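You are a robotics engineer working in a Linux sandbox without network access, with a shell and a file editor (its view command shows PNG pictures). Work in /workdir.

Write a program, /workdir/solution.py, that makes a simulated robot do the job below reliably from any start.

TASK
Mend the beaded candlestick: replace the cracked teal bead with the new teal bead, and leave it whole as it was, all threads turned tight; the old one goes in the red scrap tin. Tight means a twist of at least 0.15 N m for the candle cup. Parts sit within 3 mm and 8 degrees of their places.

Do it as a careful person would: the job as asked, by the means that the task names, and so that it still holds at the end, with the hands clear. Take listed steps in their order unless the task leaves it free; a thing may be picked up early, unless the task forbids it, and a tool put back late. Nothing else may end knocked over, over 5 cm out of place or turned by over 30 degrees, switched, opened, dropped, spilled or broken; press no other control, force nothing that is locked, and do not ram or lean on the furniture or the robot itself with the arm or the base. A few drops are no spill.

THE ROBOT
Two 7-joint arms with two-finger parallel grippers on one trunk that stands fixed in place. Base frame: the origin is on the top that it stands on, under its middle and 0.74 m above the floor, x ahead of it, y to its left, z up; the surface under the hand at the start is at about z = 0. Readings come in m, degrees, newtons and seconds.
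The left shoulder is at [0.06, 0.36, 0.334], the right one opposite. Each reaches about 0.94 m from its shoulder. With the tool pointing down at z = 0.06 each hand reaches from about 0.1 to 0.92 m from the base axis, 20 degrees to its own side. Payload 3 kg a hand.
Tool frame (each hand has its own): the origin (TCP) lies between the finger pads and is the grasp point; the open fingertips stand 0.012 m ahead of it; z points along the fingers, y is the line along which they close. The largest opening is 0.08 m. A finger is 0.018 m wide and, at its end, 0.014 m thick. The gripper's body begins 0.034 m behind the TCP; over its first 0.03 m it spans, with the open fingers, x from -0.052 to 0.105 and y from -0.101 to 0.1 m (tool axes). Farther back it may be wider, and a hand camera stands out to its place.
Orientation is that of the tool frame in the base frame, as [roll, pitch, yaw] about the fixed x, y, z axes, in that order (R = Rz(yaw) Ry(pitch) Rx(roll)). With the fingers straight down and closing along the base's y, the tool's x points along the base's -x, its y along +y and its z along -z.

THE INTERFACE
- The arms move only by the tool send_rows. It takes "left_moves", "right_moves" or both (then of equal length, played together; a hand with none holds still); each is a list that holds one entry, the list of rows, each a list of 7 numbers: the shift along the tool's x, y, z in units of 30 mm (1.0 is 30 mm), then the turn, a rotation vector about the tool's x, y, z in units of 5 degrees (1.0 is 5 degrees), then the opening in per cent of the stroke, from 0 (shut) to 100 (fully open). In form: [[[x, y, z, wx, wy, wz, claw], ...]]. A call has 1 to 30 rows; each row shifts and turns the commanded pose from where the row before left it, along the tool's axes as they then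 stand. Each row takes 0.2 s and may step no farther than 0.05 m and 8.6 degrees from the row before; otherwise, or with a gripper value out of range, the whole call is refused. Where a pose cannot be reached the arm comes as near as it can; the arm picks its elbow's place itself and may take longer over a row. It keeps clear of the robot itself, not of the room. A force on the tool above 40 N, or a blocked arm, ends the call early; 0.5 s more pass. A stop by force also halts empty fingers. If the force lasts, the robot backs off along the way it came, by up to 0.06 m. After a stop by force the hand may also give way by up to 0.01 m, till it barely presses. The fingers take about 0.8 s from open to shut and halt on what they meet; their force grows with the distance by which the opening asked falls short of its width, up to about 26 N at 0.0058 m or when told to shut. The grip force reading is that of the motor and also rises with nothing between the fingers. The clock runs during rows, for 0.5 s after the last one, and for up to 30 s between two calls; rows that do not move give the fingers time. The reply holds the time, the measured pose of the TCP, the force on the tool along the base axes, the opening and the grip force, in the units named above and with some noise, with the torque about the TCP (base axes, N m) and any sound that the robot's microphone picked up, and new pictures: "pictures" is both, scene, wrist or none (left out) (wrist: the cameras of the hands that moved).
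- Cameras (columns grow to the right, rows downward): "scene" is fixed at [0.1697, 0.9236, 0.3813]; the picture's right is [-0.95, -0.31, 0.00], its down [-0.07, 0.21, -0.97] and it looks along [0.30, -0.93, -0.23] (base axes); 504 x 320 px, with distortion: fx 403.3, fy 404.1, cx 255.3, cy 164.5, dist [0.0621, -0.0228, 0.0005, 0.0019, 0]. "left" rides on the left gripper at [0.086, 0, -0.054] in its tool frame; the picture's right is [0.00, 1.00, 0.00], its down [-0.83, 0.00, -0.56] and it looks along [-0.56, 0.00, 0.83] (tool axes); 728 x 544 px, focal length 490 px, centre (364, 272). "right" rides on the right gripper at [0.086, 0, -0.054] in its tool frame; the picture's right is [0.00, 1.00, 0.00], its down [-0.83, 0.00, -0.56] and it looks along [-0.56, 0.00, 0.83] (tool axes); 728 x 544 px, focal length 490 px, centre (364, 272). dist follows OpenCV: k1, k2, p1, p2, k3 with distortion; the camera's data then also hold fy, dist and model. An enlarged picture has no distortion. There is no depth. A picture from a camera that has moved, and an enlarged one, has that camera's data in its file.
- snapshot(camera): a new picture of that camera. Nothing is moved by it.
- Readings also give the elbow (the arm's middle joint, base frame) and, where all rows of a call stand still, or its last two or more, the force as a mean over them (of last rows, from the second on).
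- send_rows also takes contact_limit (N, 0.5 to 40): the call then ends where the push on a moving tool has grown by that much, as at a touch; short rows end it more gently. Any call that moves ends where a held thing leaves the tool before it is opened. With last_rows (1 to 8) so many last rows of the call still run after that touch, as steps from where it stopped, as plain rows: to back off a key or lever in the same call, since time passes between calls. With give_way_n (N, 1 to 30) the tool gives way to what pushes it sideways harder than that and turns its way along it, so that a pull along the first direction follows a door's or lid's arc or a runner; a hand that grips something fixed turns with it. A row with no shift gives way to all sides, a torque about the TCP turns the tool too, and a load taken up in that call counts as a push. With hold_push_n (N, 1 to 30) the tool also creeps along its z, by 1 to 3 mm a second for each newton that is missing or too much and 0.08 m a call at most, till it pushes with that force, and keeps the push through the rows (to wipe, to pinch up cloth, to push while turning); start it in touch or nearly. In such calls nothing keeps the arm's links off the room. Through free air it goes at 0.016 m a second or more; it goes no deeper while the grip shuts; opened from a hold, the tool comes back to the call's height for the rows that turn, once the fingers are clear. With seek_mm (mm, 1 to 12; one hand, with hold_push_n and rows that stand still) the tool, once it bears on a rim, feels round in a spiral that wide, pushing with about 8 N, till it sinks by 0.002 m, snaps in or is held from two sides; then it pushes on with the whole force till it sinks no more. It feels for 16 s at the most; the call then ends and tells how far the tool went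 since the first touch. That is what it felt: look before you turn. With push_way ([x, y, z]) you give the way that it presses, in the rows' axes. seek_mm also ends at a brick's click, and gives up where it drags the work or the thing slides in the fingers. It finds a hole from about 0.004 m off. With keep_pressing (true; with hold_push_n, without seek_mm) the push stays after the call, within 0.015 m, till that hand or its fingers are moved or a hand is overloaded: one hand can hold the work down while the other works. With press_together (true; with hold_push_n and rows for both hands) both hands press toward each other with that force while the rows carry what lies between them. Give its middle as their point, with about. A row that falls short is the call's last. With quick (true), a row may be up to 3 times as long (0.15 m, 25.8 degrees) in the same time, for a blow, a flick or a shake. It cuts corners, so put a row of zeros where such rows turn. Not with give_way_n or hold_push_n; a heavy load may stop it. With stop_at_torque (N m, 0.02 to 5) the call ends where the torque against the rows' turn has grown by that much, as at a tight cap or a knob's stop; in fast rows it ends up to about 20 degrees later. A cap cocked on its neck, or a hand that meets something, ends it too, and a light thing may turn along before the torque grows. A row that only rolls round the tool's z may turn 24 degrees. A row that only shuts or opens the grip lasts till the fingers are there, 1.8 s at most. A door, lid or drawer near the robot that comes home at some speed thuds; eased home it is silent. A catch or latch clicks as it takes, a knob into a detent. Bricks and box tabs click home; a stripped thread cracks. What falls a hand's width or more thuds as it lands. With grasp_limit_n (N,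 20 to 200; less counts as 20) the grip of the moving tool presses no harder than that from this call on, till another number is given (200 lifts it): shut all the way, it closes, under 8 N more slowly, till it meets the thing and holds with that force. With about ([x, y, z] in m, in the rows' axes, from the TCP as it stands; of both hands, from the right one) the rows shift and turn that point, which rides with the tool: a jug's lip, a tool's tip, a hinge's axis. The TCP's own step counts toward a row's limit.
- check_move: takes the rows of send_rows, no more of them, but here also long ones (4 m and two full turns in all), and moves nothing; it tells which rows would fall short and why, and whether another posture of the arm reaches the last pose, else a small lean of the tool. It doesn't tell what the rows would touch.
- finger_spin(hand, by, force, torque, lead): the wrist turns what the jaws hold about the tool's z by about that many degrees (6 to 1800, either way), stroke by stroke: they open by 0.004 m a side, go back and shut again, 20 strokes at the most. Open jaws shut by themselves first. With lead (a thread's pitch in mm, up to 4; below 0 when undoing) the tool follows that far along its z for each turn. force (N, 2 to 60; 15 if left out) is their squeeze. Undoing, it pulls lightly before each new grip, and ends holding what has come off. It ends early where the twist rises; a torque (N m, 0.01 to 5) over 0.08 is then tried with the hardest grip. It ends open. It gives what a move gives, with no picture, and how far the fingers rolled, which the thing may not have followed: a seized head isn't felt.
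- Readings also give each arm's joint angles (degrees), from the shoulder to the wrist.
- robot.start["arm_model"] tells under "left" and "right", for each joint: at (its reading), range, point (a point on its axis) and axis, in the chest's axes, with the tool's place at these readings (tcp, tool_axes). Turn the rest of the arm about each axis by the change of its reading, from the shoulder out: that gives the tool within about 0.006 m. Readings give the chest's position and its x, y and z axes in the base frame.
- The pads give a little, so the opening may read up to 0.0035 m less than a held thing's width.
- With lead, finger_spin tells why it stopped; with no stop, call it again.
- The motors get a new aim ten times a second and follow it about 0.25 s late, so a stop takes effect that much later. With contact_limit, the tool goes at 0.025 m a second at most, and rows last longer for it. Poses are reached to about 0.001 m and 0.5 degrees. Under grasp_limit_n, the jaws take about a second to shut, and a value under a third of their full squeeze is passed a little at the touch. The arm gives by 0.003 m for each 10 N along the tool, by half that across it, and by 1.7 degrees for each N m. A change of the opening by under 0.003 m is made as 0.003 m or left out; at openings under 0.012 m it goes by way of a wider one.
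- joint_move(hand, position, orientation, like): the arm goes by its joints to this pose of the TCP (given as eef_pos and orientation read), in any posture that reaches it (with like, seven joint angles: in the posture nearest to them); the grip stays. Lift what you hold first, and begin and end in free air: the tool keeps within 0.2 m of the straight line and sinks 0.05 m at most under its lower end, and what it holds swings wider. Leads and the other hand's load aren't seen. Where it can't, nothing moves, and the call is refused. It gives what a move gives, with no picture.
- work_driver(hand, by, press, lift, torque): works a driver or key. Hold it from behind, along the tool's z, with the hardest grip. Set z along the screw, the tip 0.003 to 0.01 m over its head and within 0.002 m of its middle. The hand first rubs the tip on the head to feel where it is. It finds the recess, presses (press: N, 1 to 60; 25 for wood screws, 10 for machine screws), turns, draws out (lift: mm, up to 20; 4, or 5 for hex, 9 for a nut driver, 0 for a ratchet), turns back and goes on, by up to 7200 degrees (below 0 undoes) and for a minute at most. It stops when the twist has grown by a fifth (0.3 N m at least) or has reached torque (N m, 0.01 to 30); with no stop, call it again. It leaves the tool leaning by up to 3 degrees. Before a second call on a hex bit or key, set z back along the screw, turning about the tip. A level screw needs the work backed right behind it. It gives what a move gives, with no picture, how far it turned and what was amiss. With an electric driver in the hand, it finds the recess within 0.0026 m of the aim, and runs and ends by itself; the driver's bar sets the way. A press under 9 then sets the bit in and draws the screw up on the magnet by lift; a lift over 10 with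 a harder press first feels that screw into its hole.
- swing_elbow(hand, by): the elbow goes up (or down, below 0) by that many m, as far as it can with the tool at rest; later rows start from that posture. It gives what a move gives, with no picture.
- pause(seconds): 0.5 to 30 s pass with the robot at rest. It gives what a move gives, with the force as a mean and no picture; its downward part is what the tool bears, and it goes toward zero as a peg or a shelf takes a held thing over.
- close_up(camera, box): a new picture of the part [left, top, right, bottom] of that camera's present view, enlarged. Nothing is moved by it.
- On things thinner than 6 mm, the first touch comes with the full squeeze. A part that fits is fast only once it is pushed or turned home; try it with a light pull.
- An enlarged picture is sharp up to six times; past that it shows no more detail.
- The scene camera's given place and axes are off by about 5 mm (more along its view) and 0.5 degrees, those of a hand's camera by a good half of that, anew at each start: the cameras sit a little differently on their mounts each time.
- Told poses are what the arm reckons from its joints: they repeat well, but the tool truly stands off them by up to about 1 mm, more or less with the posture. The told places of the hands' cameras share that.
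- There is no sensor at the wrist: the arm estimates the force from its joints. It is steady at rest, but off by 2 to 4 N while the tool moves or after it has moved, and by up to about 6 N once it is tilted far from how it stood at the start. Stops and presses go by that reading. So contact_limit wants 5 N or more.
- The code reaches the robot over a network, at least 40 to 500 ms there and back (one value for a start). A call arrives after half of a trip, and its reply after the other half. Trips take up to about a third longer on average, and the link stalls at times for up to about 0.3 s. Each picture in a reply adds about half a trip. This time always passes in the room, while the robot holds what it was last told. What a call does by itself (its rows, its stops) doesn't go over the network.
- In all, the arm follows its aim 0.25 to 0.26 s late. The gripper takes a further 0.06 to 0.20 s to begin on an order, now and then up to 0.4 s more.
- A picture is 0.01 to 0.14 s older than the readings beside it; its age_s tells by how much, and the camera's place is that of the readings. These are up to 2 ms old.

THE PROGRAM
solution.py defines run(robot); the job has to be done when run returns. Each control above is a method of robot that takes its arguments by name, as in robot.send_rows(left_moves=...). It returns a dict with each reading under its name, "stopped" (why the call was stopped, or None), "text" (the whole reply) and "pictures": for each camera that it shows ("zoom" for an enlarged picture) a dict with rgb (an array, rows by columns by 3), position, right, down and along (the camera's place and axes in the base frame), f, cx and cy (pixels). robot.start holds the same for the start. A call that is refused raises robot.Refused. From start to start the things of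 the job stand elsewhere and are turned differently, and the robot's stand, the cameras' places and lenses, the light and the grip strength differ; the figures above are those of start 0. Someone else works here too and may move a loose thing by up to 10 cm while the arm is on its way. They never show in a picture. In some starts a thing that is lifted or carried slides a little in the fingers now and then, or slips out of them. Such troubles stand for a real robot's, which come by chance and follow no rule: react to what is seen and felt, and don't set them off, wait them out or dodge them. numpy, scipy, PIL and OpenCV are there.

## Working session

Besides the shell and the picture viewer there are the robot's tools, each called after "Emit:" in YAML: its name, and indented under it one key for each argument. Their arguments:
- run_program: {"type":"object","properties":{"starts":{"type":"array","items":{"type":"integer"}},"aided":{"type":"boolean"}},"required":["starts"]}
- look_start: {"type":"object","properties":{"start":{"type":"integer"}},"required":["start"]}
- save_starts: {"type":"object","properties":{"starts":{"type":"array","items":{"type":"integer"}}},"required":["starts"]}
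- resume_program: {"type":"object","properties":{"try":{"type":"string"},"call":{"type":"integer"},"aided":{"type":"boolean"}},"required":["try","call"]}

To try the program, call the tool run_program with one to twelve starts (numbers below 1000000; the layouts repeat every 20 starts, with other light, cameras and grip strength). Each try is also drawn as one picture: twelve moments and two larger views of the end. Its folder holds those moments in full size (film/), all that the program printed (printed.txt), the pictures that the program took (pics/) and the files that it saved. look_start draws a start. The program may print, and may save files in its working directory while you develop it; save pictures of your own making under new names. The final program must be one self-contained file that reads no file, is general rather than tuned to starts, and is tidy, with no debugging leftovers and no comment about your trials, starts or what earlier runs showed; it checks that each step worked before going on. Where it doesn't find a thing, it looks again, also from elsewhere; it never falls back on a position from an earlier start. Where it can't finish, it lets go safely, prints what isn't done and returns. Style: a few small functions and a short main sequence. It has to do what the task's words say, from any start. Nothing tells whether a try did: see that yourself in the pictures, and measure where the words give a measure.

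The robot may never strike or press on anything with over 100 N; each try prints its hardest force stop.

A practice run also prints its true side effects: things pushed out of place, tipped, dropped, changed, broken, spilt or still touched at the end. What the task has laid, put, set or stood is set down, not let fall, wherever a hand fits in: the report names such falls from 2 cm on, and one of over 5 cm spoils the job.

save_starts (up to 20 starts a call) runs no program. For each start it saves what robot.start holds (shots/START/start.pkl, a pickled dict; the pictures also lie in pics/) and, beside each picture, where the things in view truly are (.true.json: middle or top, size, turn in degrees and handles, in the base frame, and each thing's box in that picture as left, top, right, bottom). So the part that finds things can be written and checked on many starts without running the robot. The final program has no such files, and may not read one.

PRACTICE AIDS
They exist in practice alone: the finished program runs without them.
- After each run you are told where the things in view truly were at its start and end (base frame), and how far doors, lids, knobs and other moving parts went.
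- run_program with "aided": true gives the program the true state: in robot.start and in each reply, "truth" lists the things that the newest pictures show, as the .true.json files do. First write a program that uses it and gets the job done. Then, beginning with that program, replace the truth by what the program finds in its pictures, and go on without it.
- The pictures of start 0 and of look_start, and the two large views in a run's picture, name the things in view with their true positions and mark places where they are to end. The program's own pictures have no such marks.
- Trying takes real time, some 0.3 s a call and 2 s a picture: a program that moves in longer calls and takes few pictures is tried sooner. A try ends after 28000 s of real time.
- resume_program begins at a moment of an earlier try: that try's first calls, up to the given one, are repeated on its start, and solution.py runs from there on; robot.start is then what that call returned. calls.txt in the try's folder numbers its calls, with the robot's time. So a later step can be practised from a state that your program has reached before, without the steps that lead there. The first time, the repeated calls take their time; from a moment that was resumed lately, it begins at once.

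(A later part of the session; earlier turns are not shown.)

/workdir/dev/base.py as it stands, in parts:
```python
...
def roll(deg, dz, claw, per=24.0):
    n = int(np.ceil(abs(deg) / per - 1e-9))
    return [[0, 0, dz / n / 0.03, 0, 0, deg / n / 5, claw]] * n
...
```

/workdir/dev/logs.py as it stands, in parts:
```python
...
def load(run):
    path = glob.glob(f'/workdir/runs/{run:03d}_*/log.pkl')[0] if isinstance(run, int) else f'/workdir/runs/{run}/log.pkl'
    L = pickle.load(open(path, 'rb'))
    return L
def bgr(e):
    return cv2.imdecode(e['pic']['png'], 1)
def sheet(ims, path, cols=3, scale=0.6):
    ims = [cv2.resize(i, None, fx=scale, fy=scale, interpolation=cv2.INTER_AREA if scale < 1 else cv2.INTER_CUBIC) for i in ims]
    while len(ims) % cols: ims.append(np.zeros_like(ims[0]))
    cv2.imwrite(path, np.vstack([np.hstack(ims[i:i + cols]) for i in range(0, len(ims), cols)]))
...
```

```bash
cd /workdir/dev; cat job1.py dbg.py eye_truth.py logs.py
```

```text
def grip_point(part, base, heading, tilt):
    return base + UP * part.rise - flat(heading) * 0.004 * np.sin(np.radians(tilt))


class Job:
    def __init__(self, robot):
        self.arm = Arm(robot, 'right')
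        self.eye = Eye(robot, self.arm)
        self.bench = Bench()
        left = Arm(robot, 'left')
        left.to(np.array([0.30, 0.66, 0.52]))
        left.repose([20, -30, -70, 120, -30, 85, -40])

    def survey(self):
        self.arm.travel(np.array([0.32, 0.09, 0.53]), 180, 34)
        self.eye.survey(self.bench)

    def hover(self, point, heading):
        home = homeward(point)
        self.arm.travel(point, np.clip(heading, home - 70, home + 170))

    def look_at_stick(self, heading, tag):
        for _ in range(3):
            self.hover(np.r_[self.bench.stick[:2], TRAVEL_Z], heading)
            self.eye.look(tag)
            at = self.eye.at('foot')
            if at is None:
                self.survey()
                continue
            moved = np.linalg.norm(at - self.bench.stick)
            self.bench.stick = at
            if moved < 0.02:
                return
            DBG.say('MOVED stick', moved)

    def lower(self, point, slow=(), limit=6):
        """Down to the point, gently through the slow spans of height; tells whether it got there untouched."""
        heights = [self.arm.pos[2]]
        while heights[-1] > point[2]:
            gentle = any(low < heights[-1] < high + 0.005 for low, high in slow)
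            heights.append(max(heights[-1] - (0.0012 if gentle else 0.005), point[2]))
        return self.arm.along([np.r_[point[:2], z] for z in heights[1:]], contact_limit=limit)

    def calibrate(self):
        home = homeward(self.bench.stick)
        for swing in (150, 40):
            self.look_at_stick(home + swing, 'calib')
        self.arm.travel(np.r_[self.bench.stick[:2], 0.25], home, 34)
        self.eye.look('calib34')

    def unscrew(self):
        arm = self.arm
        self.look_at_stick(homeward(self.bench.stick) - 70, 'unscrew')
        arm.claw = 50
        point = grip_point(CUP, np.r_[self.bench.stick[:2], CUP.seat], 0, 0)
        arm.to(np.r_[point[:2], 0.222])
        self.lower(point)
        for stroke in range(10):
            push = 0.003 if stroke == 0 else 0.0
            arm.twirl([(0, 0, 0)] + [(push, 0, 0)] * (stroke == 0) + [(0, -240, 0)] + [(-push, 0, 0)] * (stroke == 0) + [(0, 0, 50), (0, 240, 50)])
        arm.to(np.r_[point[:2], TRAVEL_Z])

    def check(self, part):
        if abs(self.arm.opening - 2 * part.radius + 0.0015) > 0.004:
            self.eye.look('lost')
            raise Trouble('LOST ' + part.name)

    def take_off(self, part):
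        arm, bench = self.arm, self.bench
        base = np.r_[bench.stick[:2], part.seat + (0.007 if part == CUP else 0)]
        heading, rating = bench.heading_for(part, base, part.tilt, ['stick'], arm.heading)
        DBG.say('take off', part.name, heading, rating)
        self.look_at_stick(heading, 'before ' + part.name)
        base[:2] = bench.stick[:2]
        point = grip_point(part, base, heading, part.tilt)
        arm.claw = open_width(part) / 0.0008
        arm.through([(np.r_[point[:2], TRAVEL_Z], heading, part.tilt), (np.r_[point[:2], 0.225], heading, part.tilt)])
        if not self.lower(point):
            DBG.say('TOUCHED')
        arm.grip(0)
        self.check(part)
        self.eye.look('gripped ' + part.name)
        arm.to(np.r_[arm.pos[:2], ROD_TOP + 0.012 + part.rise], step=0.008)
        bench.stack.remove(part)
        arm.to(np.r_[point[:2], TRAVEL_Z])
        self.eye.look('lifted ' + part.name)
        self.check(part)

    def set_down(self, part, spot, heading, tilt, rise=None):
        arm = self.arm
        point = grip_point(part, spot, heading, tilt)
        self.hover(point + UP * 0.09, heading)
        self.eye.look('spot ' + part.name)
        self.check(part)
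        arm.through([(point + UP * 0.09, heading, tilt), (point + UP * 0.025, heading, tilt)])
        free = self.lower(point - UP * 0.005, [(0, point[2] + 0.002)])
        DBG.say('set down', part.name, free, (arm.pos - point) * 1000)
        self.check(part)
        arm.grip((2 * part.radius + 0.012) / 0.0008)
        arm.to(point + UP * 0.07)
        self.bench.loose[part] = spot

    def park(self, part):
        bench = self.bench
        spot, _ = bench.spot_for(part, [part.tilt], [p for p in bench.stack if p.tilt > part.tilt and p != OLD])
        heading, rating = bench.heading_for(part, spot, part.tilt, near=self.arm.heading)
        DBG.say('park', part.name, spot, heading, rating)
        self.set_down(part, spot, heading, part.tilt)

    def scrap(self):
        arm, bench = self.arm, self.bench
        for _ in range(2):
            home = homeward(bench.tin)
            heading = home - 60 + (bench.tin_yaw + 90 - home + 60) % 180
            arm.travel(bench.tin + UP * 0.15, heading, 0)
            self.eye.look('tin')
            at = self.eye.at('tin')
            moved = np.linalg.norm(at - bench.tin)
            bench.tin, bench.tin_yaw = at, self.eye.thing('tin')['yaw']
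            if moved < 0.02:
                break
            DBG.say('MOVED tin', moved)
        self.check(OLD)
        point = bench.tin + UP * 0.031
        arm.through([(point + UP * 0.06, heading, 20)])
        free = self.lower(point - UP * 0.006, [(0, point[2] + 0.003)])
        DBG.say('scrap', free, (arm.pos - point) * 1000)
        arm.grip(70)
        arm.through([(point + UP * 0.06, heading, 20), (bench.tin + UP * 0.15, heading, 0)])
        self.eye.look('scrapped')

    def pick(self, part, tilts):
        arm, bench = self.arm, self.bench
        for _ in range(3):
            options = [(*bench.heading_for(part, bench.loose[part], tilt, near=arm.heading), tilt) for tilt in tilts]
            heading, rating, tilt = next((o for o in options if o[1] > 0.008), max(options, key=lambda o: o[1]))
            DBG.say('pick', part.name, heading, rating, tilt)
            arm.claw = open_width(part) / 0.0008
            self.hover(bench.loose[part] + UP * (part.height + 0.075), heading)
            self.eye.look('pick ' + part.name)
            at = self.eye.at(part.name)
            if at is None:
                DBG.say('MOVED out of view')
                self.survey()
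                continue
            moved = np.linalg.norm(at - bench.loose[part])
            bench.loose[part] = at
            if moved < 0.01:
                break
            DBG.say('MOVED', part.name, moved)
        point = grip_point(part, at, heading, tilt)
        arm.through([(point + UP * 0.09, heading, tilt), (point + UP * (part.height + 0.005), heading, tilt)])
        if not self.lower(point):
            DBG.say('TOUCHED')
        arm.grip(0)
        self.check(part)
        arm.to(point + UP * 0.05, step=0.02)
        self.eye.look('picked ' + part.name)
        self.check(part)
        del bench.loose[part]
        return tilt

    def fetch(self, part):
        tilt = self.pick(part, (part.tilt, 0, 25, -15))
        if tilt != part.tilt:
            spot, _ = self.bench.spot_for(part, (tilt, part.tilt))
            heading, rating = self.bench.heading_for(part, spot, tilt, near=self.arm.heading)
            self.set_down(part, spot, heading, tilt)
            self.pick(part, (part.tilt,))

    def thread(self, part):
        arm, bench = self.arm, self.bench
        heading, rating = bench.heading_for(part, np.r_[bench.stick[:2], part.seat], part.tilt, ['stick'], arm.heading)
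        if part == CUP:
            heading = homeward(bench.stick) + 170
        DBG.say('thread', part.name, heading, rating)
        self.look_at_stick(heading, 'thread ' + part.name)
        self.check(part)
        point = grip_point(part, np.r_[bench.stick[:2], part.seat + (0.007 if part == CUP else 0)], heading, part.tilt)
        tip = ROD_TOP + part.rise
        arm.through([(np.r_[point[:2], tip + 0.04], heading, part.tilt), (np.r_[point[:2], tip + 0.012], heading, part.tilt)], step=0.02)
        self.eye.look('over rod ' + part.name)
        self.lower(point - UP * 0.005, [(tip - 0.005, tip), (0, point[2] + 0.002)])
        if arm.pos[2] > point[2] + 0.002:
            DBG.say('seek', (arm.pos - point) * 1000)
            arm.send([[0, 0, 0, 0, 0, 0, 0]] * 2, hold_push_n=5, seek_mm=5, push_way=(arm.aim_axes.T @ -UP).tolist())
            if arm.pos[2] > point[2] + 0.003:
                self.lower(np.r_[arm.pos[:2], point[2] - 0.005], [(0, point[2] + 0.002)])
        DBG.say('threaded', part.name, (arm.pos - point) * 1000)
        if arm.pos[2] > point[2] + 0.004:
            raise Trouble('STUCK')
        bench.stack.append(part)
        if part != CUP:
            arm.grip((2 * part.radius + 0.012) / 0.0008)
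            arm.to(np.r_[point[:2], 0.225], step=0.02)

    def screw(self):
        arm, bench = self.arm, self.bench
        home = homeward(bench.stick)
        point = np.r_[bench.stick[:2], 0.193]
        turned = 0
        for stroke in range(13):
            start = arm.heading
            free = arm.twirl([(0.0035 if stroke else 0.001, 0, 0), (0, 240, 0)], stop_at_torque=0.15)
            turned += start - arm.heading
            arm.twirl([(-0.002, 0, 0), (0, 0, 50)])
            if not free:
                break
            arm.to(point)
            arm.twirl([(0, -240, 50), (0, 0, 0)])
        DBG.say('seated after', turned)
        arm.through([(point, home + 60, 0)])
        for stroke in range(5):
            arm.twirl([(0, 0, 0), (0.002, 0, 0), (0.002, 0, 0), (0, 0, 0), (0, 0, 0)])
            before = arm.twist
            arm.twirl([(0, 30, 0), (0, 0, 0), (0, 0, 0)], per_row=5)
            loaded = arm.twist
            arm.twirl([(0, 0, 50), (0, 0, 50), (0, 0, 50)])
            DBG.say('tighten', before, loaded, arm.twist)
            arm.through([(point, home + 60, 0)])
        arm.to(np.r_[point[:2], TRAVEL_Z], step=0.02)
        self.eye.look('done')


def run(robot):
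    job = Job(robot)
    try:
        job.survey()
        job.calibrate()
        job.unscrew()
        for part in (CUP, PAN, ORANGE, SPACER):
            job.take_off(part)
            job.park(part)
        job.take_off(OLD)
        job.scrap()
        job.survey()
        for part in (NEW, SPACER, ORANGE, PAN, CUP):
            job.fetch(part)
            job.thread(part)
        job.screw()
    except Trouble as e:
        DBG.say('TROUBLE', e)
    finally:
        job.arm.travel(np.array([0.32, 0.09, 0.53]), 180, 34)
        job.eye.look('end')
        DBG.save()
        print('\n' * 60)


def short(t):
    import re
    t = re.sub(r'stopped in row (\d+) \(right hand\): ', r'STOP\1 ', t)
    t = t.replace('the force on the tool changed by as much as was asked', 'touch').replace('the torque grew by the amount asked', 'torque')
    t = re.sub(r'; the commanded pose now lies[^/]*', ' (line)', t).replace('; the commanded pose is now the measured one', ' (meas)')
    return t[:260]


class _Dbg:
    """Practice only: logs moves, truth and pictures."""
    def __init__(s):
        s.log, s.last, s.verbose = [], {}, True
    def things(s, reply):
        out = {}
        for t in reply.get('truth') or []:
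            c = t.get('centre') or t.get('top')
            n = t['name']
            if n == 'brass spacer' and abs(c[2] - 0.041) < 0.003:
                n = 'low spacer'
            out[n] = (tuple(int(round(v * 1000)) for v in c), t.get('tilt'), int(t['yaw']))
        return out
    def changes(s, reply):
        now = s.things(reply)
        txt = []
        for n, v in now.items():
            o = s.last.get(n)
            if o is None or max(abs(a - b) for a, b in zip(o[0], v[0])) >= 1 or o[1] != v[1] or abs(o[2] - v[2]) > 3:
                if 'leaflet' not in n:
                    txt.append('%s %s t%s y%d' % (n.split()[0][:3] + n.split()[-1][:3] + ('W' if 'white' in n else ''), ','.join(map(str, v[0])), v[1], v[2]))
                s.last[n] = v
        return ' | '.join(txt)
    def moved(s, arm, batch, options):
        r = arm.reply
        f = lambda v, k=1: ' '.join(('%.' + str(k) + 'f') % x for x in v)
        extra = ' / '.join(l for l in r['text'].split('\n') if l and not l.startswith(('left_', 'right_', 'chest', 'time_s', 'right joints', 'left joints', 'truth', 'chest')))
        print('  t=%.0f %s[%s] h%.0f/%.0f F[%s] Tz%.2f op%.1f/%.0f q[%s] %s ~ %s' % (r['time_s'], arm.name[0], f(arm.pos * 1000), arm.heading, arm.tilt, f(arm.force, 0), arm.twist, arm.opening * 1000, r[arm.name + '_finger_force'], f(r[arm.name + '_joint angles'], 0), short(extra), s.changes(r)))
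    def shot(s, arm, reply, tag):
        p = dict(reply['pictures'][arm.name])
        p['png'] = cv2.imencode('.png', p.pop('rgb')[..., ::-1])[1]
        s.log.append(dict(tag=tag, pic=p, pos=arm.pos, axes=arm.axes, heading=arm.heading, tilt=arm.tilt, opening=arm.opening, time=arm.reply['time_s'], truth=reply.get('truth')))
        print('  shot %d %s ~ %s' % (len(s.log) - 1, tag, s.changes(reply)))
    def say(s, *a):
        print('#', *a)
    def save(s):
        import pickle
        pickle.dump(s.log, open('log.pkl', 'wb'))


DBG = _Dbg()


class Eye:
    def __init__(self, robot, arm):
        self.robot, self.arm = robot, arm
        self.truth = []

    def look(self, tag):
        r = self.robot.snapshot(camera='right')
        DBG.shot(self.arm, r, tag)
        self.truth = r['truth']

    def thing(self, name, near=None):
        found = [t for t in self.truth if name in t['name'] and not (name == 'brass spacer' and abs(t['centre'][2] - 0.041) < 0.003)]
        return found[0] if found else None

    def at(self, name):
        t = self.thing(name)
        return None if t is None else np.r_[(t.get('centre') or t['top'])[:2], MAT_Z]

    def survey(self, bench):
        self.look('survey')
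        if bench.board is None:
            bench.board_yaw = self.thing('new teal')['yaw']
            bench.board = self.at('new teal') + 0.17 * flat(bench.board_yaw) + 0.02 * flat(bench.board_yaw + 90)
        bench.leaflet_x = bench.board[0] + 0.155
        bench.stick, bench.tin, bench.tin_yaw = self.at('foot'), self.at('tin'), self.thing('tin')['yaw']
        for part in [NEW] if len(bench.stack) == 5 and OLD in bench.stack else list(bench.loose):
            if self.at(part.name) is not None:
                bench.loose[part] = self.at(part.name)
import pickle, glob, numpy as np, cv2
def load(run):
    path = glob.glob(f'/workdir/runs/{run:03d}_*/log.pkl')[0] if isinstance(run, int) else f'/workdir/runs/{run}/log.pkl'
    L = pickle.load(open(path, 'rb'))
    return L
def bgr(e):
    return cv2.imdecode(e['pic']['png'], 1)
def sheet(ims, path, cols=3, scale=0.6):
    ims = [cv2.resize(i, None, fx=scale, fy=scale, interpolation=cv2.INTER_AREA if scale < 1 else cv2.INTER_CUBIC) for i in ims]
    while len(ims) % cols: ims.append(np.zeros_like(ims[0]))
    cv2.imwrite(path, np.vstack([np.hstack(ims[i:i + cols]) for i in range(0, len(ims), cols)]))
def label(im, t):
    im = im.copy(); cv2.putText(im, t, (5, 22), 0, 0.7, (0, 0, 0), 4); cv2.putText(im, t, (5, 22), 0, 0.7, (255, 255, 255), 1); return im
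if __name__ == '__main__':
    import sys
    L = load(sys.argv[1] if "_" in sys.argv[1] else int(sys.argv[1])); ks = [int(k) for k in sys.argv[2].split(',')]
    sheet([label(bgr(L[k]), '%d %s' % (k, L[k]['tag'])) for k in ks], '/workdir/pics/sheet.png', int(sys.argv[3]) if len(sys.argv) > 3 else 3, float(sys.argv[4]) if len(sys.argv) > 4 else 0.6)
```

```bash
cd /workdir/dev; cat t3.py; python3 -c "
from logs import *
for r in ['012_start0','016_start1','016_start2','016_start6','016_start12']:
    L=load(r); print(r,len(L),[ (i,e['tag']) for i,e in enumerate(L)][:70] if r=='016_start1' else '')
L=load('016_start1')
e=L[1]; print({k:v for k,v in e['pic'].items() if k!='png'}); 
for t in L[0]['truth']: print(t)
"
```

```text
from logs import *
ims=[]
for run, ks in (('012_start0',(0,53,36)),('016_start2',(0,1,13)),('016_start6',(0,17,9)),('016_start12',(28,34,3))):
    L=load(run)
    for k in ks:
        im = bgr(L[k]).astype(np.float32)
        lg = np.log(cv2.GaussianBlur(im,(0,0),0.8) + 8)
        a, b = lg[...,2]-lg[...,1], lg[...,1]-lg[...,0]
        m = (slice(250,300), slice(250,480)) if 'survey' in L[k]['tag'] or 'end' in L[k]['tag'] else (slice(20,120), slice(200,520))
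        a0, b0 = np.median(a[m]), np.median(b[m])
        if 'survey' in L[k]['tag']: print(run, k, a0, b0, np.median(im[m].reshape(-1,3),0)); A0, B0 = a0, b0
        a -= A0; b -= B0
        out = np.full(im.shape, 60, np.uint8)
        out[np.hypot(a,b) > 0.12] = (130,130,130)
        out[(b > 0.3)] = (60,110,130)
        out[(b > 0.5)] = (0,220,255)
        out[(a > 0.45) & (b > 0.22)] = (0,120,255)
        out[(a > 0.45) & (b <= 0.22)] = (0,0,220)
        out[a < -0.25] = (200,200,0)
        ims.append(label(out, '%s %d'%(run[4:],k)))
sheet(ims,'/workdir/pics/sheet.png',3,0.55)
012_start0 54 
016_start1 49 [(0, 'survey'), (1, 'calib'), (2, 'calib'), (3, 'calib34'), (4, 'unscrew'), (5, 'before candle cup'), (6, 'gripped candle cup'), (7, 'lifted candle cup'), (8, 'spot candle cup'), (9, 'before drip pan'), (10, 'gripped drip pan'), (11, 'lifted drip pan'), (12, 'spot drip pan'), (13, 'before large orange bead'), (14, 'gripped large orange bead'), (15, 'lifted large orange bead'), (16, 'spot large orange bead'), (17, 'before brass spacer'), (18, 'gripped brass spacer'), (19, 'lifted brass spacer'), (20, 'spot brass spacer'), (21, 'before cracked teal bead'), (22, 'gripped cracked teal bead'), (23, 'lifted cracked teal bead'), (24, 'tin'), (25, 'scrapped'), (26, 'survey'), (27, 'pick new teal bead'), (28, 'picked new teal bead'), (29, 'thread new teal bead'), (30, 'over rod new teal bead'), (31, 'pick brass spacer'), (32, 'picked brass spacer'), (33, 'thread brass spacer'), (34, 'over rod brass spacer'), (35, 'pick large orange bead'), (36, 'picked large orange bead'), (37, 'thread large orange bead'), (38, 'over rod large orange bead'), (39, 'pick drip pan'), (40, 'picked drip pan'), (41, 'thread drip pan'), (42, 'over rod drip pan'), (43, 'pick candle cup'), (44, 'picked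 candle cup'), (45, 'thread candle cup'), (46, 'over rod candle cup'), (47, 'done'), (48, 'end')]
016_start2 16 
016_start6 22 
016_start12 37 
{'position': array([0.4035, 0.0154, 0.2992]), 'right': array([ 0.3804, -0.9248, -0.0026]), 'down': array([-0.7646, -0.316 ,  0.5618]), 'along': array([-0.5203, -0.2118, -0.8273]), 'f': 489.8, 'cx': 364.0, 'cy': 272.0, 'age_s': 0.025}
{'name': 'candlestick foot', 'centre': [0.323, -0.018, 0.093], 'size': [0.09, 0.09, 0.163], 'yaw': -113.0, 'tilt': 0, 'foot_top_z': [0.012, 0.175]}
{'name': 'brass spacer', 'centre': [0.323, -0.018, 0.041], 'size': [0.026, 0.026, 0.01], 'yaw': -113.0, 'tilt': 0, 'foot_top_z': [0.036, 0.046]}
{'name': 'large white bead', 'centre': [0.323, -0.018, 0.064], 'size': [0.042, 0.042, 0.036], 'yaw': -113.0, 'tilt': 0, 'foot_top_z': [0.046, 0.082]}
{'name': 'new teal bead', 'centre': [0.317, 0.182, 0.03], 'size': [0.048, 0.048, 0.036], 'yaw': -92.0, 'tilt': 0, 'foot_top_z': [0.012, 0.048]}
{'name': 'brass spacer', 'centre': [0.323, -0.018, 0.123], 'size': [0.026, 0.026, 0.01], 'yaw': -113.0, 'tilt': 0, 'foot_top_z': [0.118, 0.128]}
{'name': 'large orange bead', 'centre': [0.323, -0.018, 0.142], 'size': [0.034, 0.034, 0.028], 'yaw': -113.0, 'tilt': 0, 'foot_top_z': [0.128, 0.156]}
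{'name': 'drip pan', 'centre': [0.323, -0.018, 0.161], 'size': [0.058, 0.058, 0.011], 'yaw': -113.0, 'tilt': 0, 'foot_top_z': [0.156, 0.167]}
{'name': 'candle cup', 'centre': [0.323, -0.018, 0.183], 'size': [0.029, 0.029, 0.038], 'yaw': -113.0, 'tilt': 0, 'foot_top_z': [0.164, 0.202]}
{'name': 'cracked teal bead', 'centre': [0.323, -0.018, 0.1], 'size': [0.048, 0.048, 0.036], 'yaw': -113.0, 'tilt': 0, 'foot_top_z': [0.082, 0.118]}
{'name': 'scrap tin', 'top': [0.364, -0.2, 0.016], 'size': [0.104, 0.084], 'yaw': -92.0}
```

```bash
cd /workdir/dev; python3 logs.py 016_start1 0,1,2,3,4,5 2 1.0
```

```text
(no output)
```

View /workdir/pics/sheet.png

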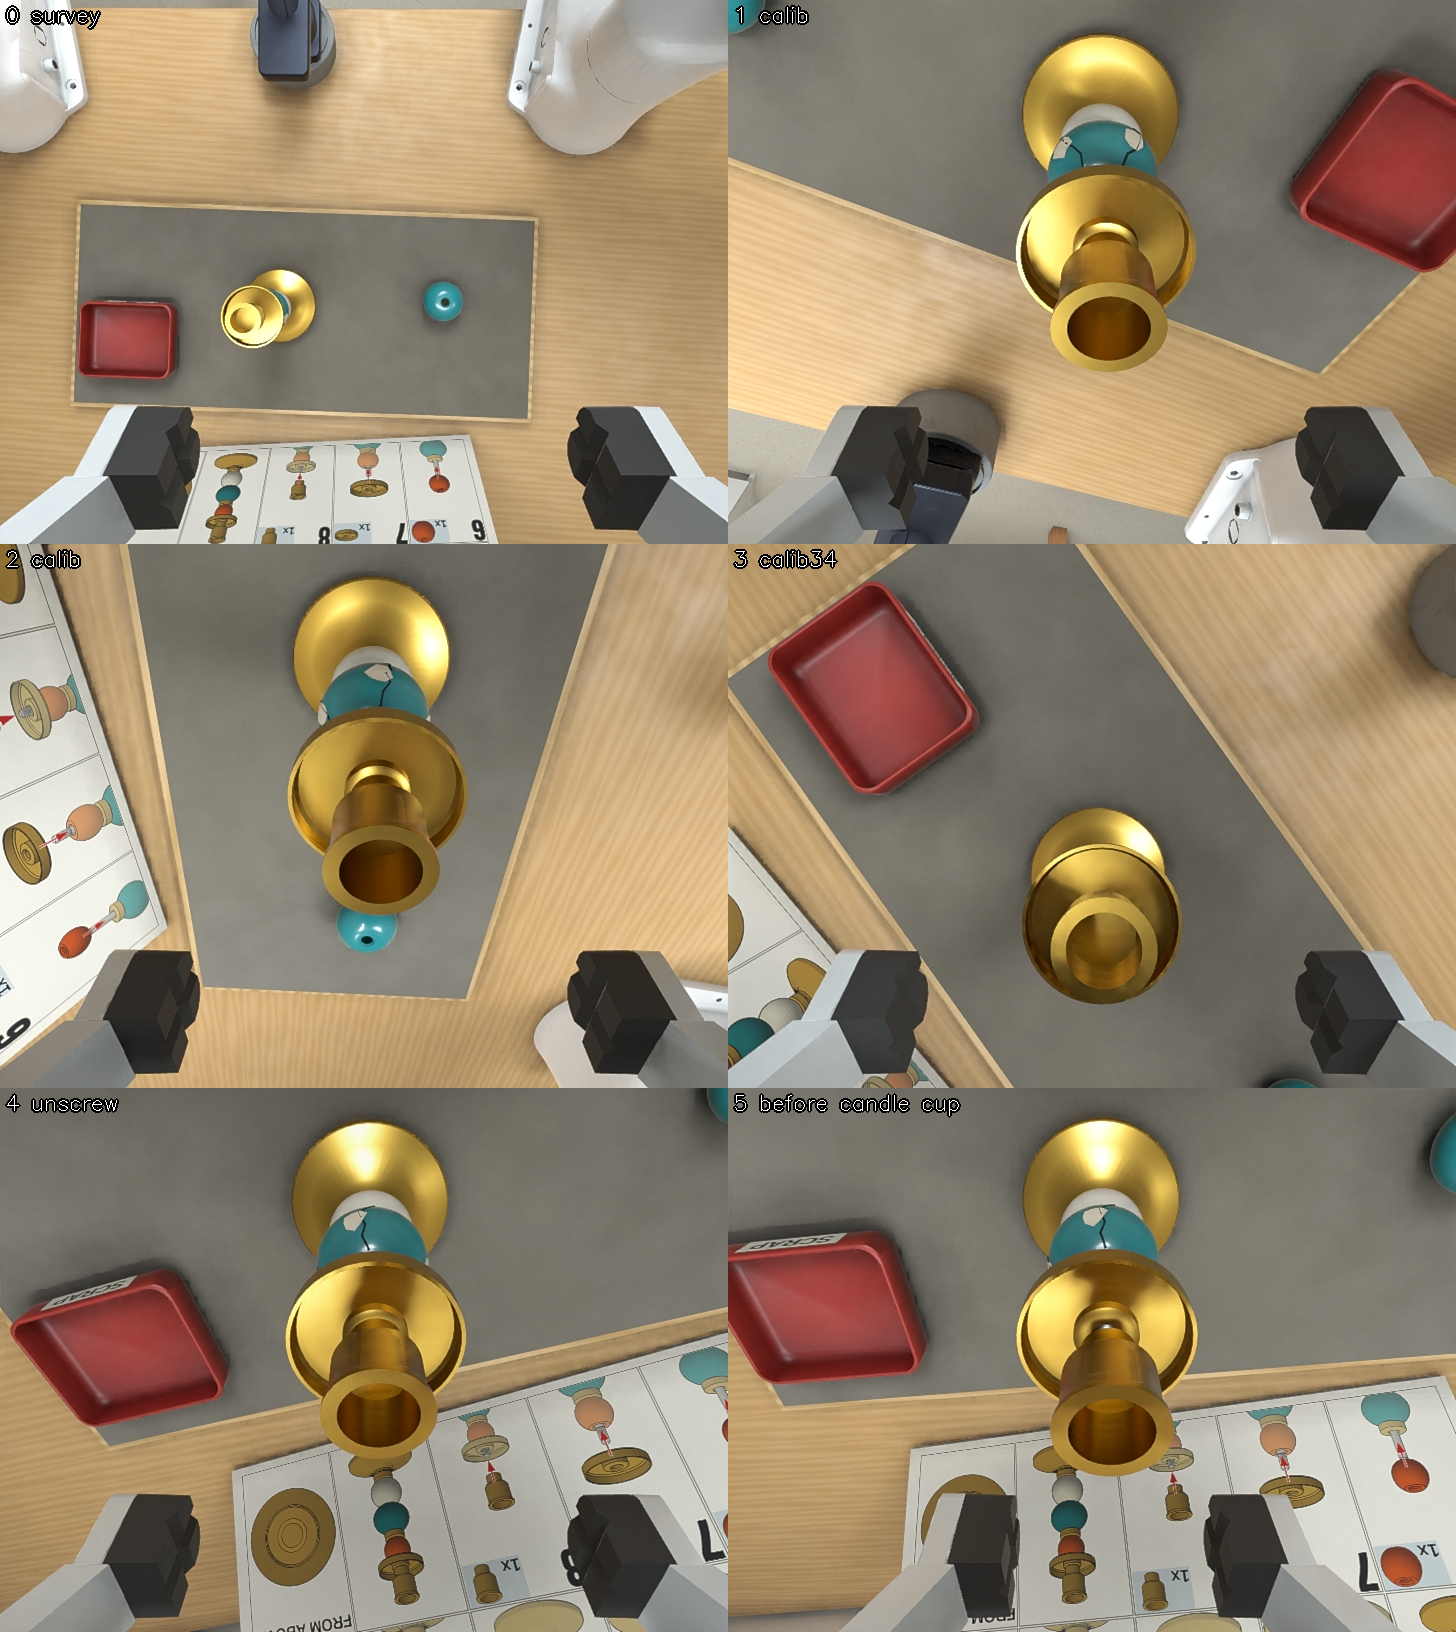

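```bash
cd /workdir/dev; python3 logs.py 016_start1 7,8,9,11,12,13,15,17,19,21,23,24 4 0.55; cp ../pics/sheet.png ../pics/sheetA.png;  python3 logs.py 016_start1 25,26,27,29,31,33,35,37,39,41,43,45 4 0.55
```

```text
(no output)
```

View /workdir/pics/sheetA.png

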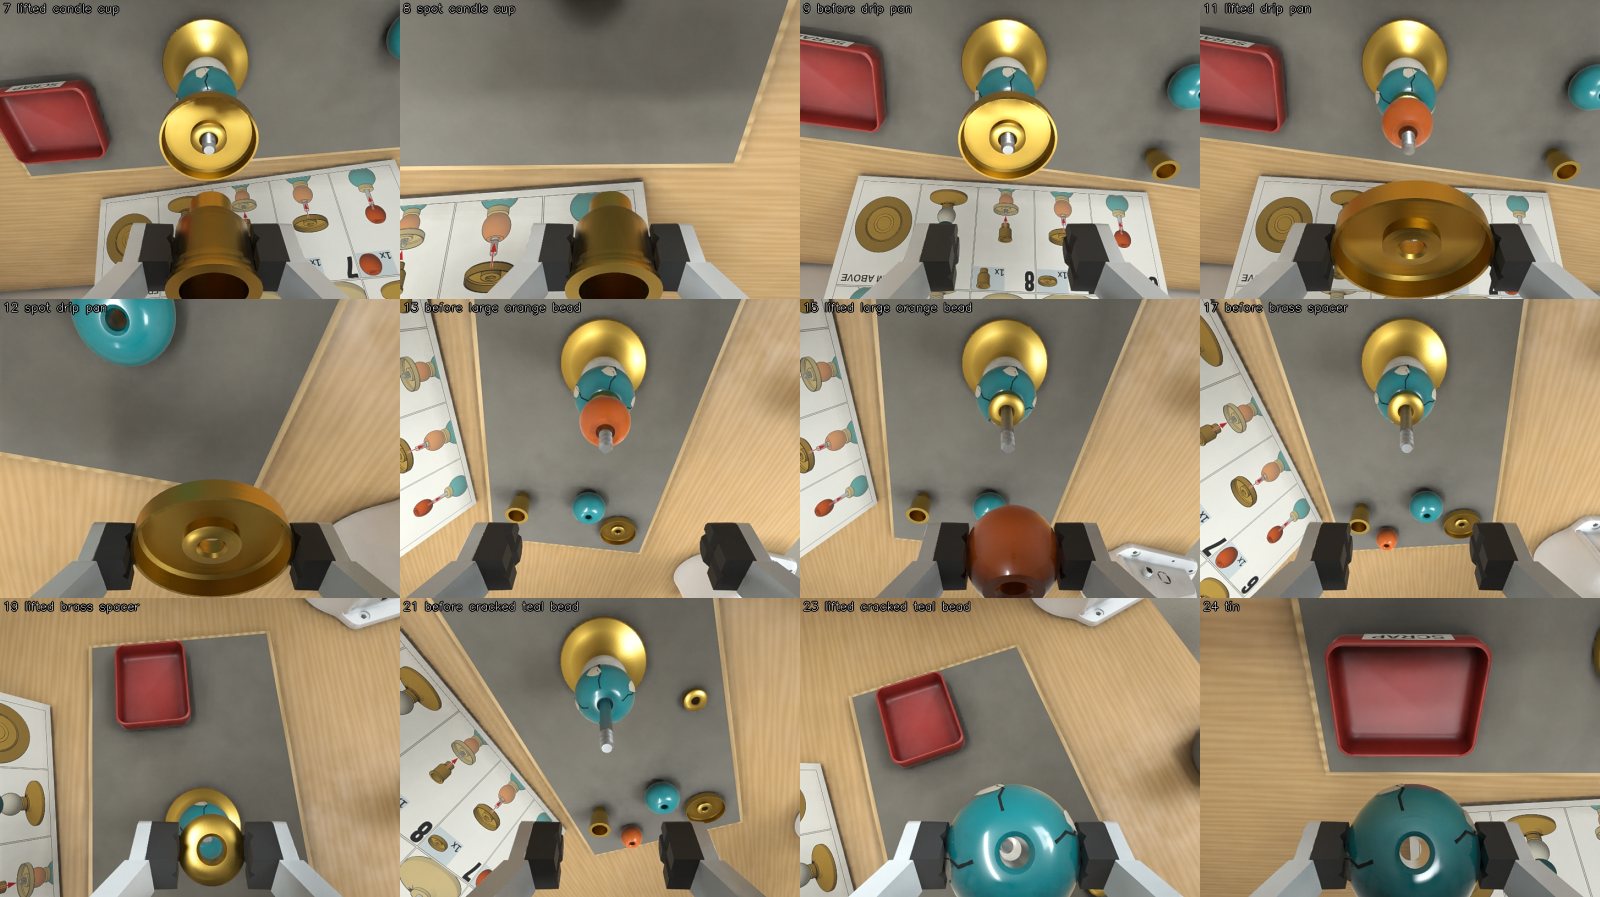

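View /workdir/pics/sheet.png

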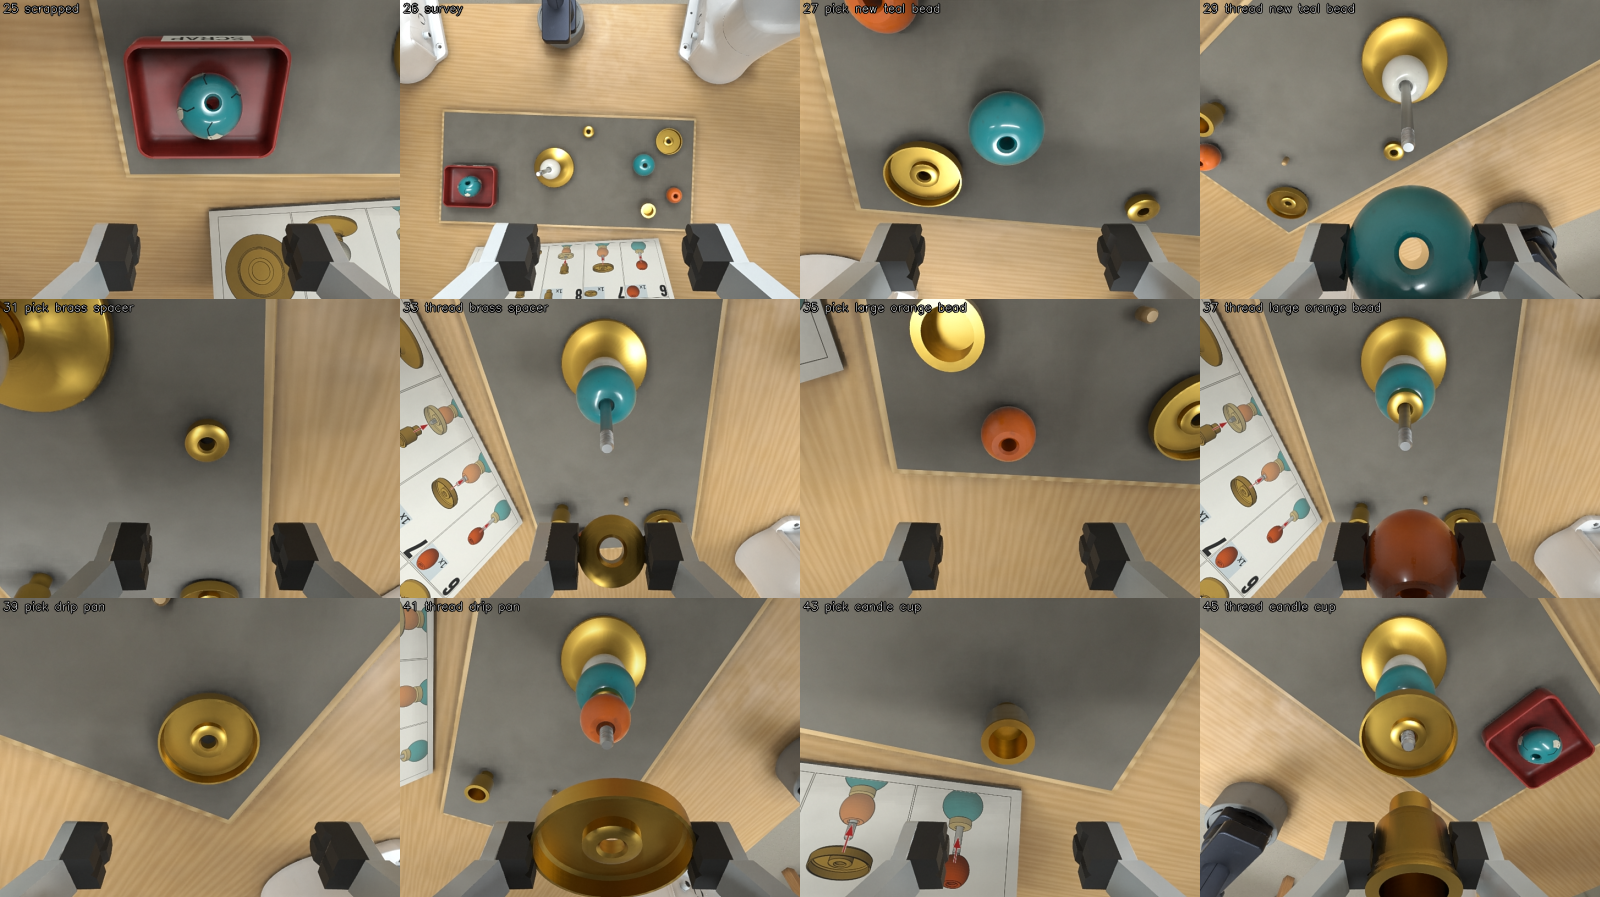

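```bash
cd /workdir/dev; cat > v0.py <<'EOF'
import numpy as np, cv2
from scipy.optimize import least_squares
from scipy.spatial.transform import Rotation as Rot
from scipy.ndimage import uniform_filter1d
UP = np.array([0., 0, 1])
def turned(*profile):
    a = np.radians(np.arange(0, 360, 4))
    return np.concatenate([np.c_[r * np.cos(a), r * np.sin(a), np.full(len(a), z)] for z, r in profile]) / 1000
def bead(radius, height, c):
    z = np.linspace(0, height, 25)
    return turned(*zip(z, radius * np.sqrt(1 - ((z - height / 2) / c) ** 2)))
HUES = {'brass': (0.25, 0.97), 'orange': (0.9, 0.44), 'red': (1.0, 0.0), 'teal': (-1.0, 0.0)}
class View:
    def __init__(self, pic, grey, last_row=400):
        self.pic = pic
        self.axes = np.array([pic['right'], pic['down'], pic['along']], float).T
        self.pos = np.array(pic['position'], float)
        self.rgb = pic['rgb']
        log = np.log(cv2.GaussianBlur(pic['rgb'].astype(np.float32), (0, 0), 0.8) + 8)
        self.chroma = -np.diff(log, axis=2) - np.float32(grey)
        self.last_row = last_row
    def project(self, points, mount):
        local = (points - self.pos) @ self.axes @ Rot.from_rotvec(mount[3:]).as_matrix() - mount[:3]
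        return local[..., :2] / local[..., 2:] * self.pic['f'] + (self.pic['cx'] - 0.5, self.pic['cy'] - 0.5)
def sample(im, px):
    px = px.astype(np.float32)
    return cv2.remap(im, px[..., 0], px[..., 1], cv2.INTER_LINEAR, borderMode=cv2.BORDER_REPLICATE)
def outline(view, mount, solids):
    """returns list per solid of (idx pairs + weights, pixel, normal)"""
    cover = np.zeros(view.rgb.shape[:2], np.uint8)
    hulls = []
    for colour, cloud in solids:
        px = view.project(cloud, mount).astype(np.float32)
        h = cv2.convexHull(px, returnPoints=False)[:, 0]
        hulls.append((px, h))
        cv2.fillConvexPoly(cover, np.round(px[h]).astype(np.int32), 1)
    cover[view.last_row:] = 1; cover[:2] = 1; cover[:, :2] = 1; cover[:, -2:] = 1
    out = []
    for (colour, cloud), (px, h) in zip(solids, hulls):
        h = np.r_[h, h[0]]
        run = np.r_[0, np.cumsum(np.linalg.norm(np.diff(px[h], axis=0), axis=1))]
        s = np.interp(np.arange(0, run[-1], 3.0), run, np.arange(len(h)))
        i = s.astype(int); w = (s - i)[:, None]
        P = cloud[h[i]] * (1 - w) + cloud[h[i + 1]] * w
        p = view.project(P, mount)
        t = np.roll(p, -1, 0) - np.roll(p, 1, 0); t /= np.linalg.norm(t, axis=1, keepdims=True)
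        n = np.c_[t[:, 1], -t[:, 0]]
        ok = sample(cover, (p + 4 * n)[None])[0] == 0
        out.append((h[i][ok], h[i + 1][ok], w[ok], p[ok], n[ok]))
    return out
def edges(view, mount, solids, reach):
    res = []
    for (colour, cloud), (i0, i1, w, p, n) in zip(solids, outline(view, mount, solids)):
        if colour is None or len(p) == 0:
            res.append(None); continue
        t = np.arange(-reach - 2, reach + 2.01, 0.25)
        c = sample(view.chroma, p[:, None] + t[:, None] * n[:, None]) @ HUES[colour]
        c = np.clip(c, 0, CLIP)
        drop = c[:, :-16] - c[:, 16:]
        k = np.argmax(uniform_filter1d(drop, 5, axis=1) - 0.004 * np.abs(t[8:-8]), 1)
        r = np.arange(len(k))
        good = drop[r, k] > 0.2
        # half-way crossing
        win = c[r[:, None], k[:, None] + np.arange(17)]
        frac = np.clip((win - win[:, -1:]) / np.maximum(win[:, :1] - win[:, -1:], 1e-3), 0, 1)
        te = t[k] + (frac.sum(1) - 0.5) * 0.25
        res.append((i0[good], i1[good], w[good], (p + te[:, None] * n)[good], n[good], len(p)))
    return res
CLIP = 0.8
def resid(view, mount, solids, E):
    out = []
    for (colour, cloud), e in zip(solids, E):
        if e is None: continue
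        i0, i1, w, q, n, _ = e
        out.append(((view.project(cloud[i0] * (1 - w) + cloud[i1] * w, mount) - q) * n).sum(1))
    return np.concatenate(out) if out else np.zeros(0)
EOF
cat > t4.py <<'EOF'
from logs import *
from v0 import *
import sys
P0 = dict(fr0=45., fr1=45., fz1=4., pr0=29., pz0=3., pr1=29., pz1=11., cr=13., flr=14.5, flz=35., cz=38., tr=24., tc=19.5, orr=17., oc=15.)
def stick(P, xy, n=5, lift=0):
    S = [('brass', turned((0, P['fr0']), (P['fz1'], P['fr1']), (24, 12)), 12), (None, bead(21, 36, 19), 46), (None, turned((0, 4), (163, 4)), 12)]
    parts = [[('teal', bead(P['tr'], 36, P['tc']), 82)], [(None, bead(13, 10, 5.5), 118)], [('orange', bead(P['orr'], 28, P['oc']), 128)],
             [('brass', turned((0, 10), (P['pz0'], P['pr0']), (P['pz1'], P['pr1'])), 156)],
             [('brass', turned((8, P['cr']), (P['flz'], P['cr'])), 164 + lift), ('brass', turned((P['flz'], P['flr']), (P['cz'], P['flr'])), 164 + lift)]]
    for p in parts[:n]: S += p
    return [(c, cl + np.r_[xy, z / 1000]) for c, cl, z in S]
def mkview(e, grey, row=400):
    pic = dict(e['pic']); pic['rgb'] = bgr(e)[..., ::-1].copy()
    return View(pic, grey, row)
def grey_of(L):
    v = mkview(L[0], (0, 0)); ch = v.chroma[200:380, 150:580].reshape(-1, 2)
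    m = np.hypot(*ch.T) < 0.2
    return np.median(ch[m], 0)
def truth_xy(e, name='foot'):
    t = [t for t in e['truth'] if name in t['name']]
    return np.array(t[0]['centre'][:2]) if t else None
def draw(v, mount, S, E):
    im = cv2.resize(v.rgb[..., ::-1], None, fx=2, fy=2, interpolation=cv2.INTER_CUBIC)
    for o in outline(v, mount, S):
        for p in o[3]: cv2.circle(im, tuple(np.round(p * 2 + .5).astype(int)), 1, (255, 0, 0), -1)
    for e in E:
        if e is not None:
            for p in e[3]: cv2.circle(im, tuple(np.round(p * 2 + .5).astype(int)), 1, (0, 0, 255), -1)
    return im
def calibrate(P, views, xy):
    x = np.r_[np.zeros(6), xy]
    for reach in (20, 8, 3, 3):
        Es = [edges(v, x[:6], stick(P, x[6:]), reach) for v in views]
        f = lambda x: np.concatenate([resid(v, x[:6], stick(P, x[6:]), E) for v, E in zip(views, Es)] + [x[:3] / 0.003, x[3:6] / 0.006])
        s = least_squares(f, x, loss='cauchy', f_scale=reach / 4, x_scale=0.001); x = s.x
    return x, Es, s.fun
if __name__ == '__main__':
    ims = []
    for run in ['012_start0', '016_start1', '016_start2', '016_start6', '016_start12']:
        L = load(run); g = grey_of(L)
        ks = [k for k, e in enumerate(L) if e['tag'].startswith(('calib', 'unscrew'))]
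        views = [mkview(L[k], g) for k in ks]
        x, Es, r = calibrate(P0, views, truth_xy(L[ks[0]]))
        print(run, ks, g.round(3), 'mount', (x[:3] * 1000).round(2), np.degrees(x[3:6]).round(2), 'xy err', ((x[6:] - truth_xy(L[ks[0]])) * 1000).round(2), 'med', np.median(np.abs(r)).round(2), len(r))
        if run == '016_start1':
            ims = [draw(v, x[:6], stick(P0, x[6:]), E)[a:a + 760, 520:1000] for v, E, a in zip(views, Es, (20, 20, 300, 20))]
    sheet(ims, '/workdir/pics/sheet.png', 4, 1.0)
EOF
time python3 t4.py
```

```text
012_start0 [1, 2, 3, 4, 5] [0.    0.059] mount [ 0.91 -4.36  0.04] [ 0.44  0.03 -0.19] xy err [-0.23 -0.72] med 0.49 1251
016_start1 [1, 2, 3, 4] [0.026 0.086] mount [-4.36  1.42 -0.34] [ 0.19  0.04 -0.08] xy err [0.47 0.69] med 0.58 981
016_start2 [1, 2, 3, 4] [0.055 0.073] mount [-1.67  1.21  1.53] [0.17 0.06 0.23] xy err [-0.03  1.09] med 0.53 983
016_start6 [1, 2, 3, 4] [0.042 0.109] mount [ 1.78 -2.43 -1.84] [ 0.07  0.03 -0.02] xy err [ 0.12 -1.51] med 0.64 1027
016_start12 [1, 2, 3, 4] [0.024 0.078] mount [ 1.88 -0.45  1.33] [ 0.04 -0.18  0.68] xy err [-0.87 -1.07] med 0.52 1019
real	0m17.155s
user	0m17.518s
sys	0m0.548s
```

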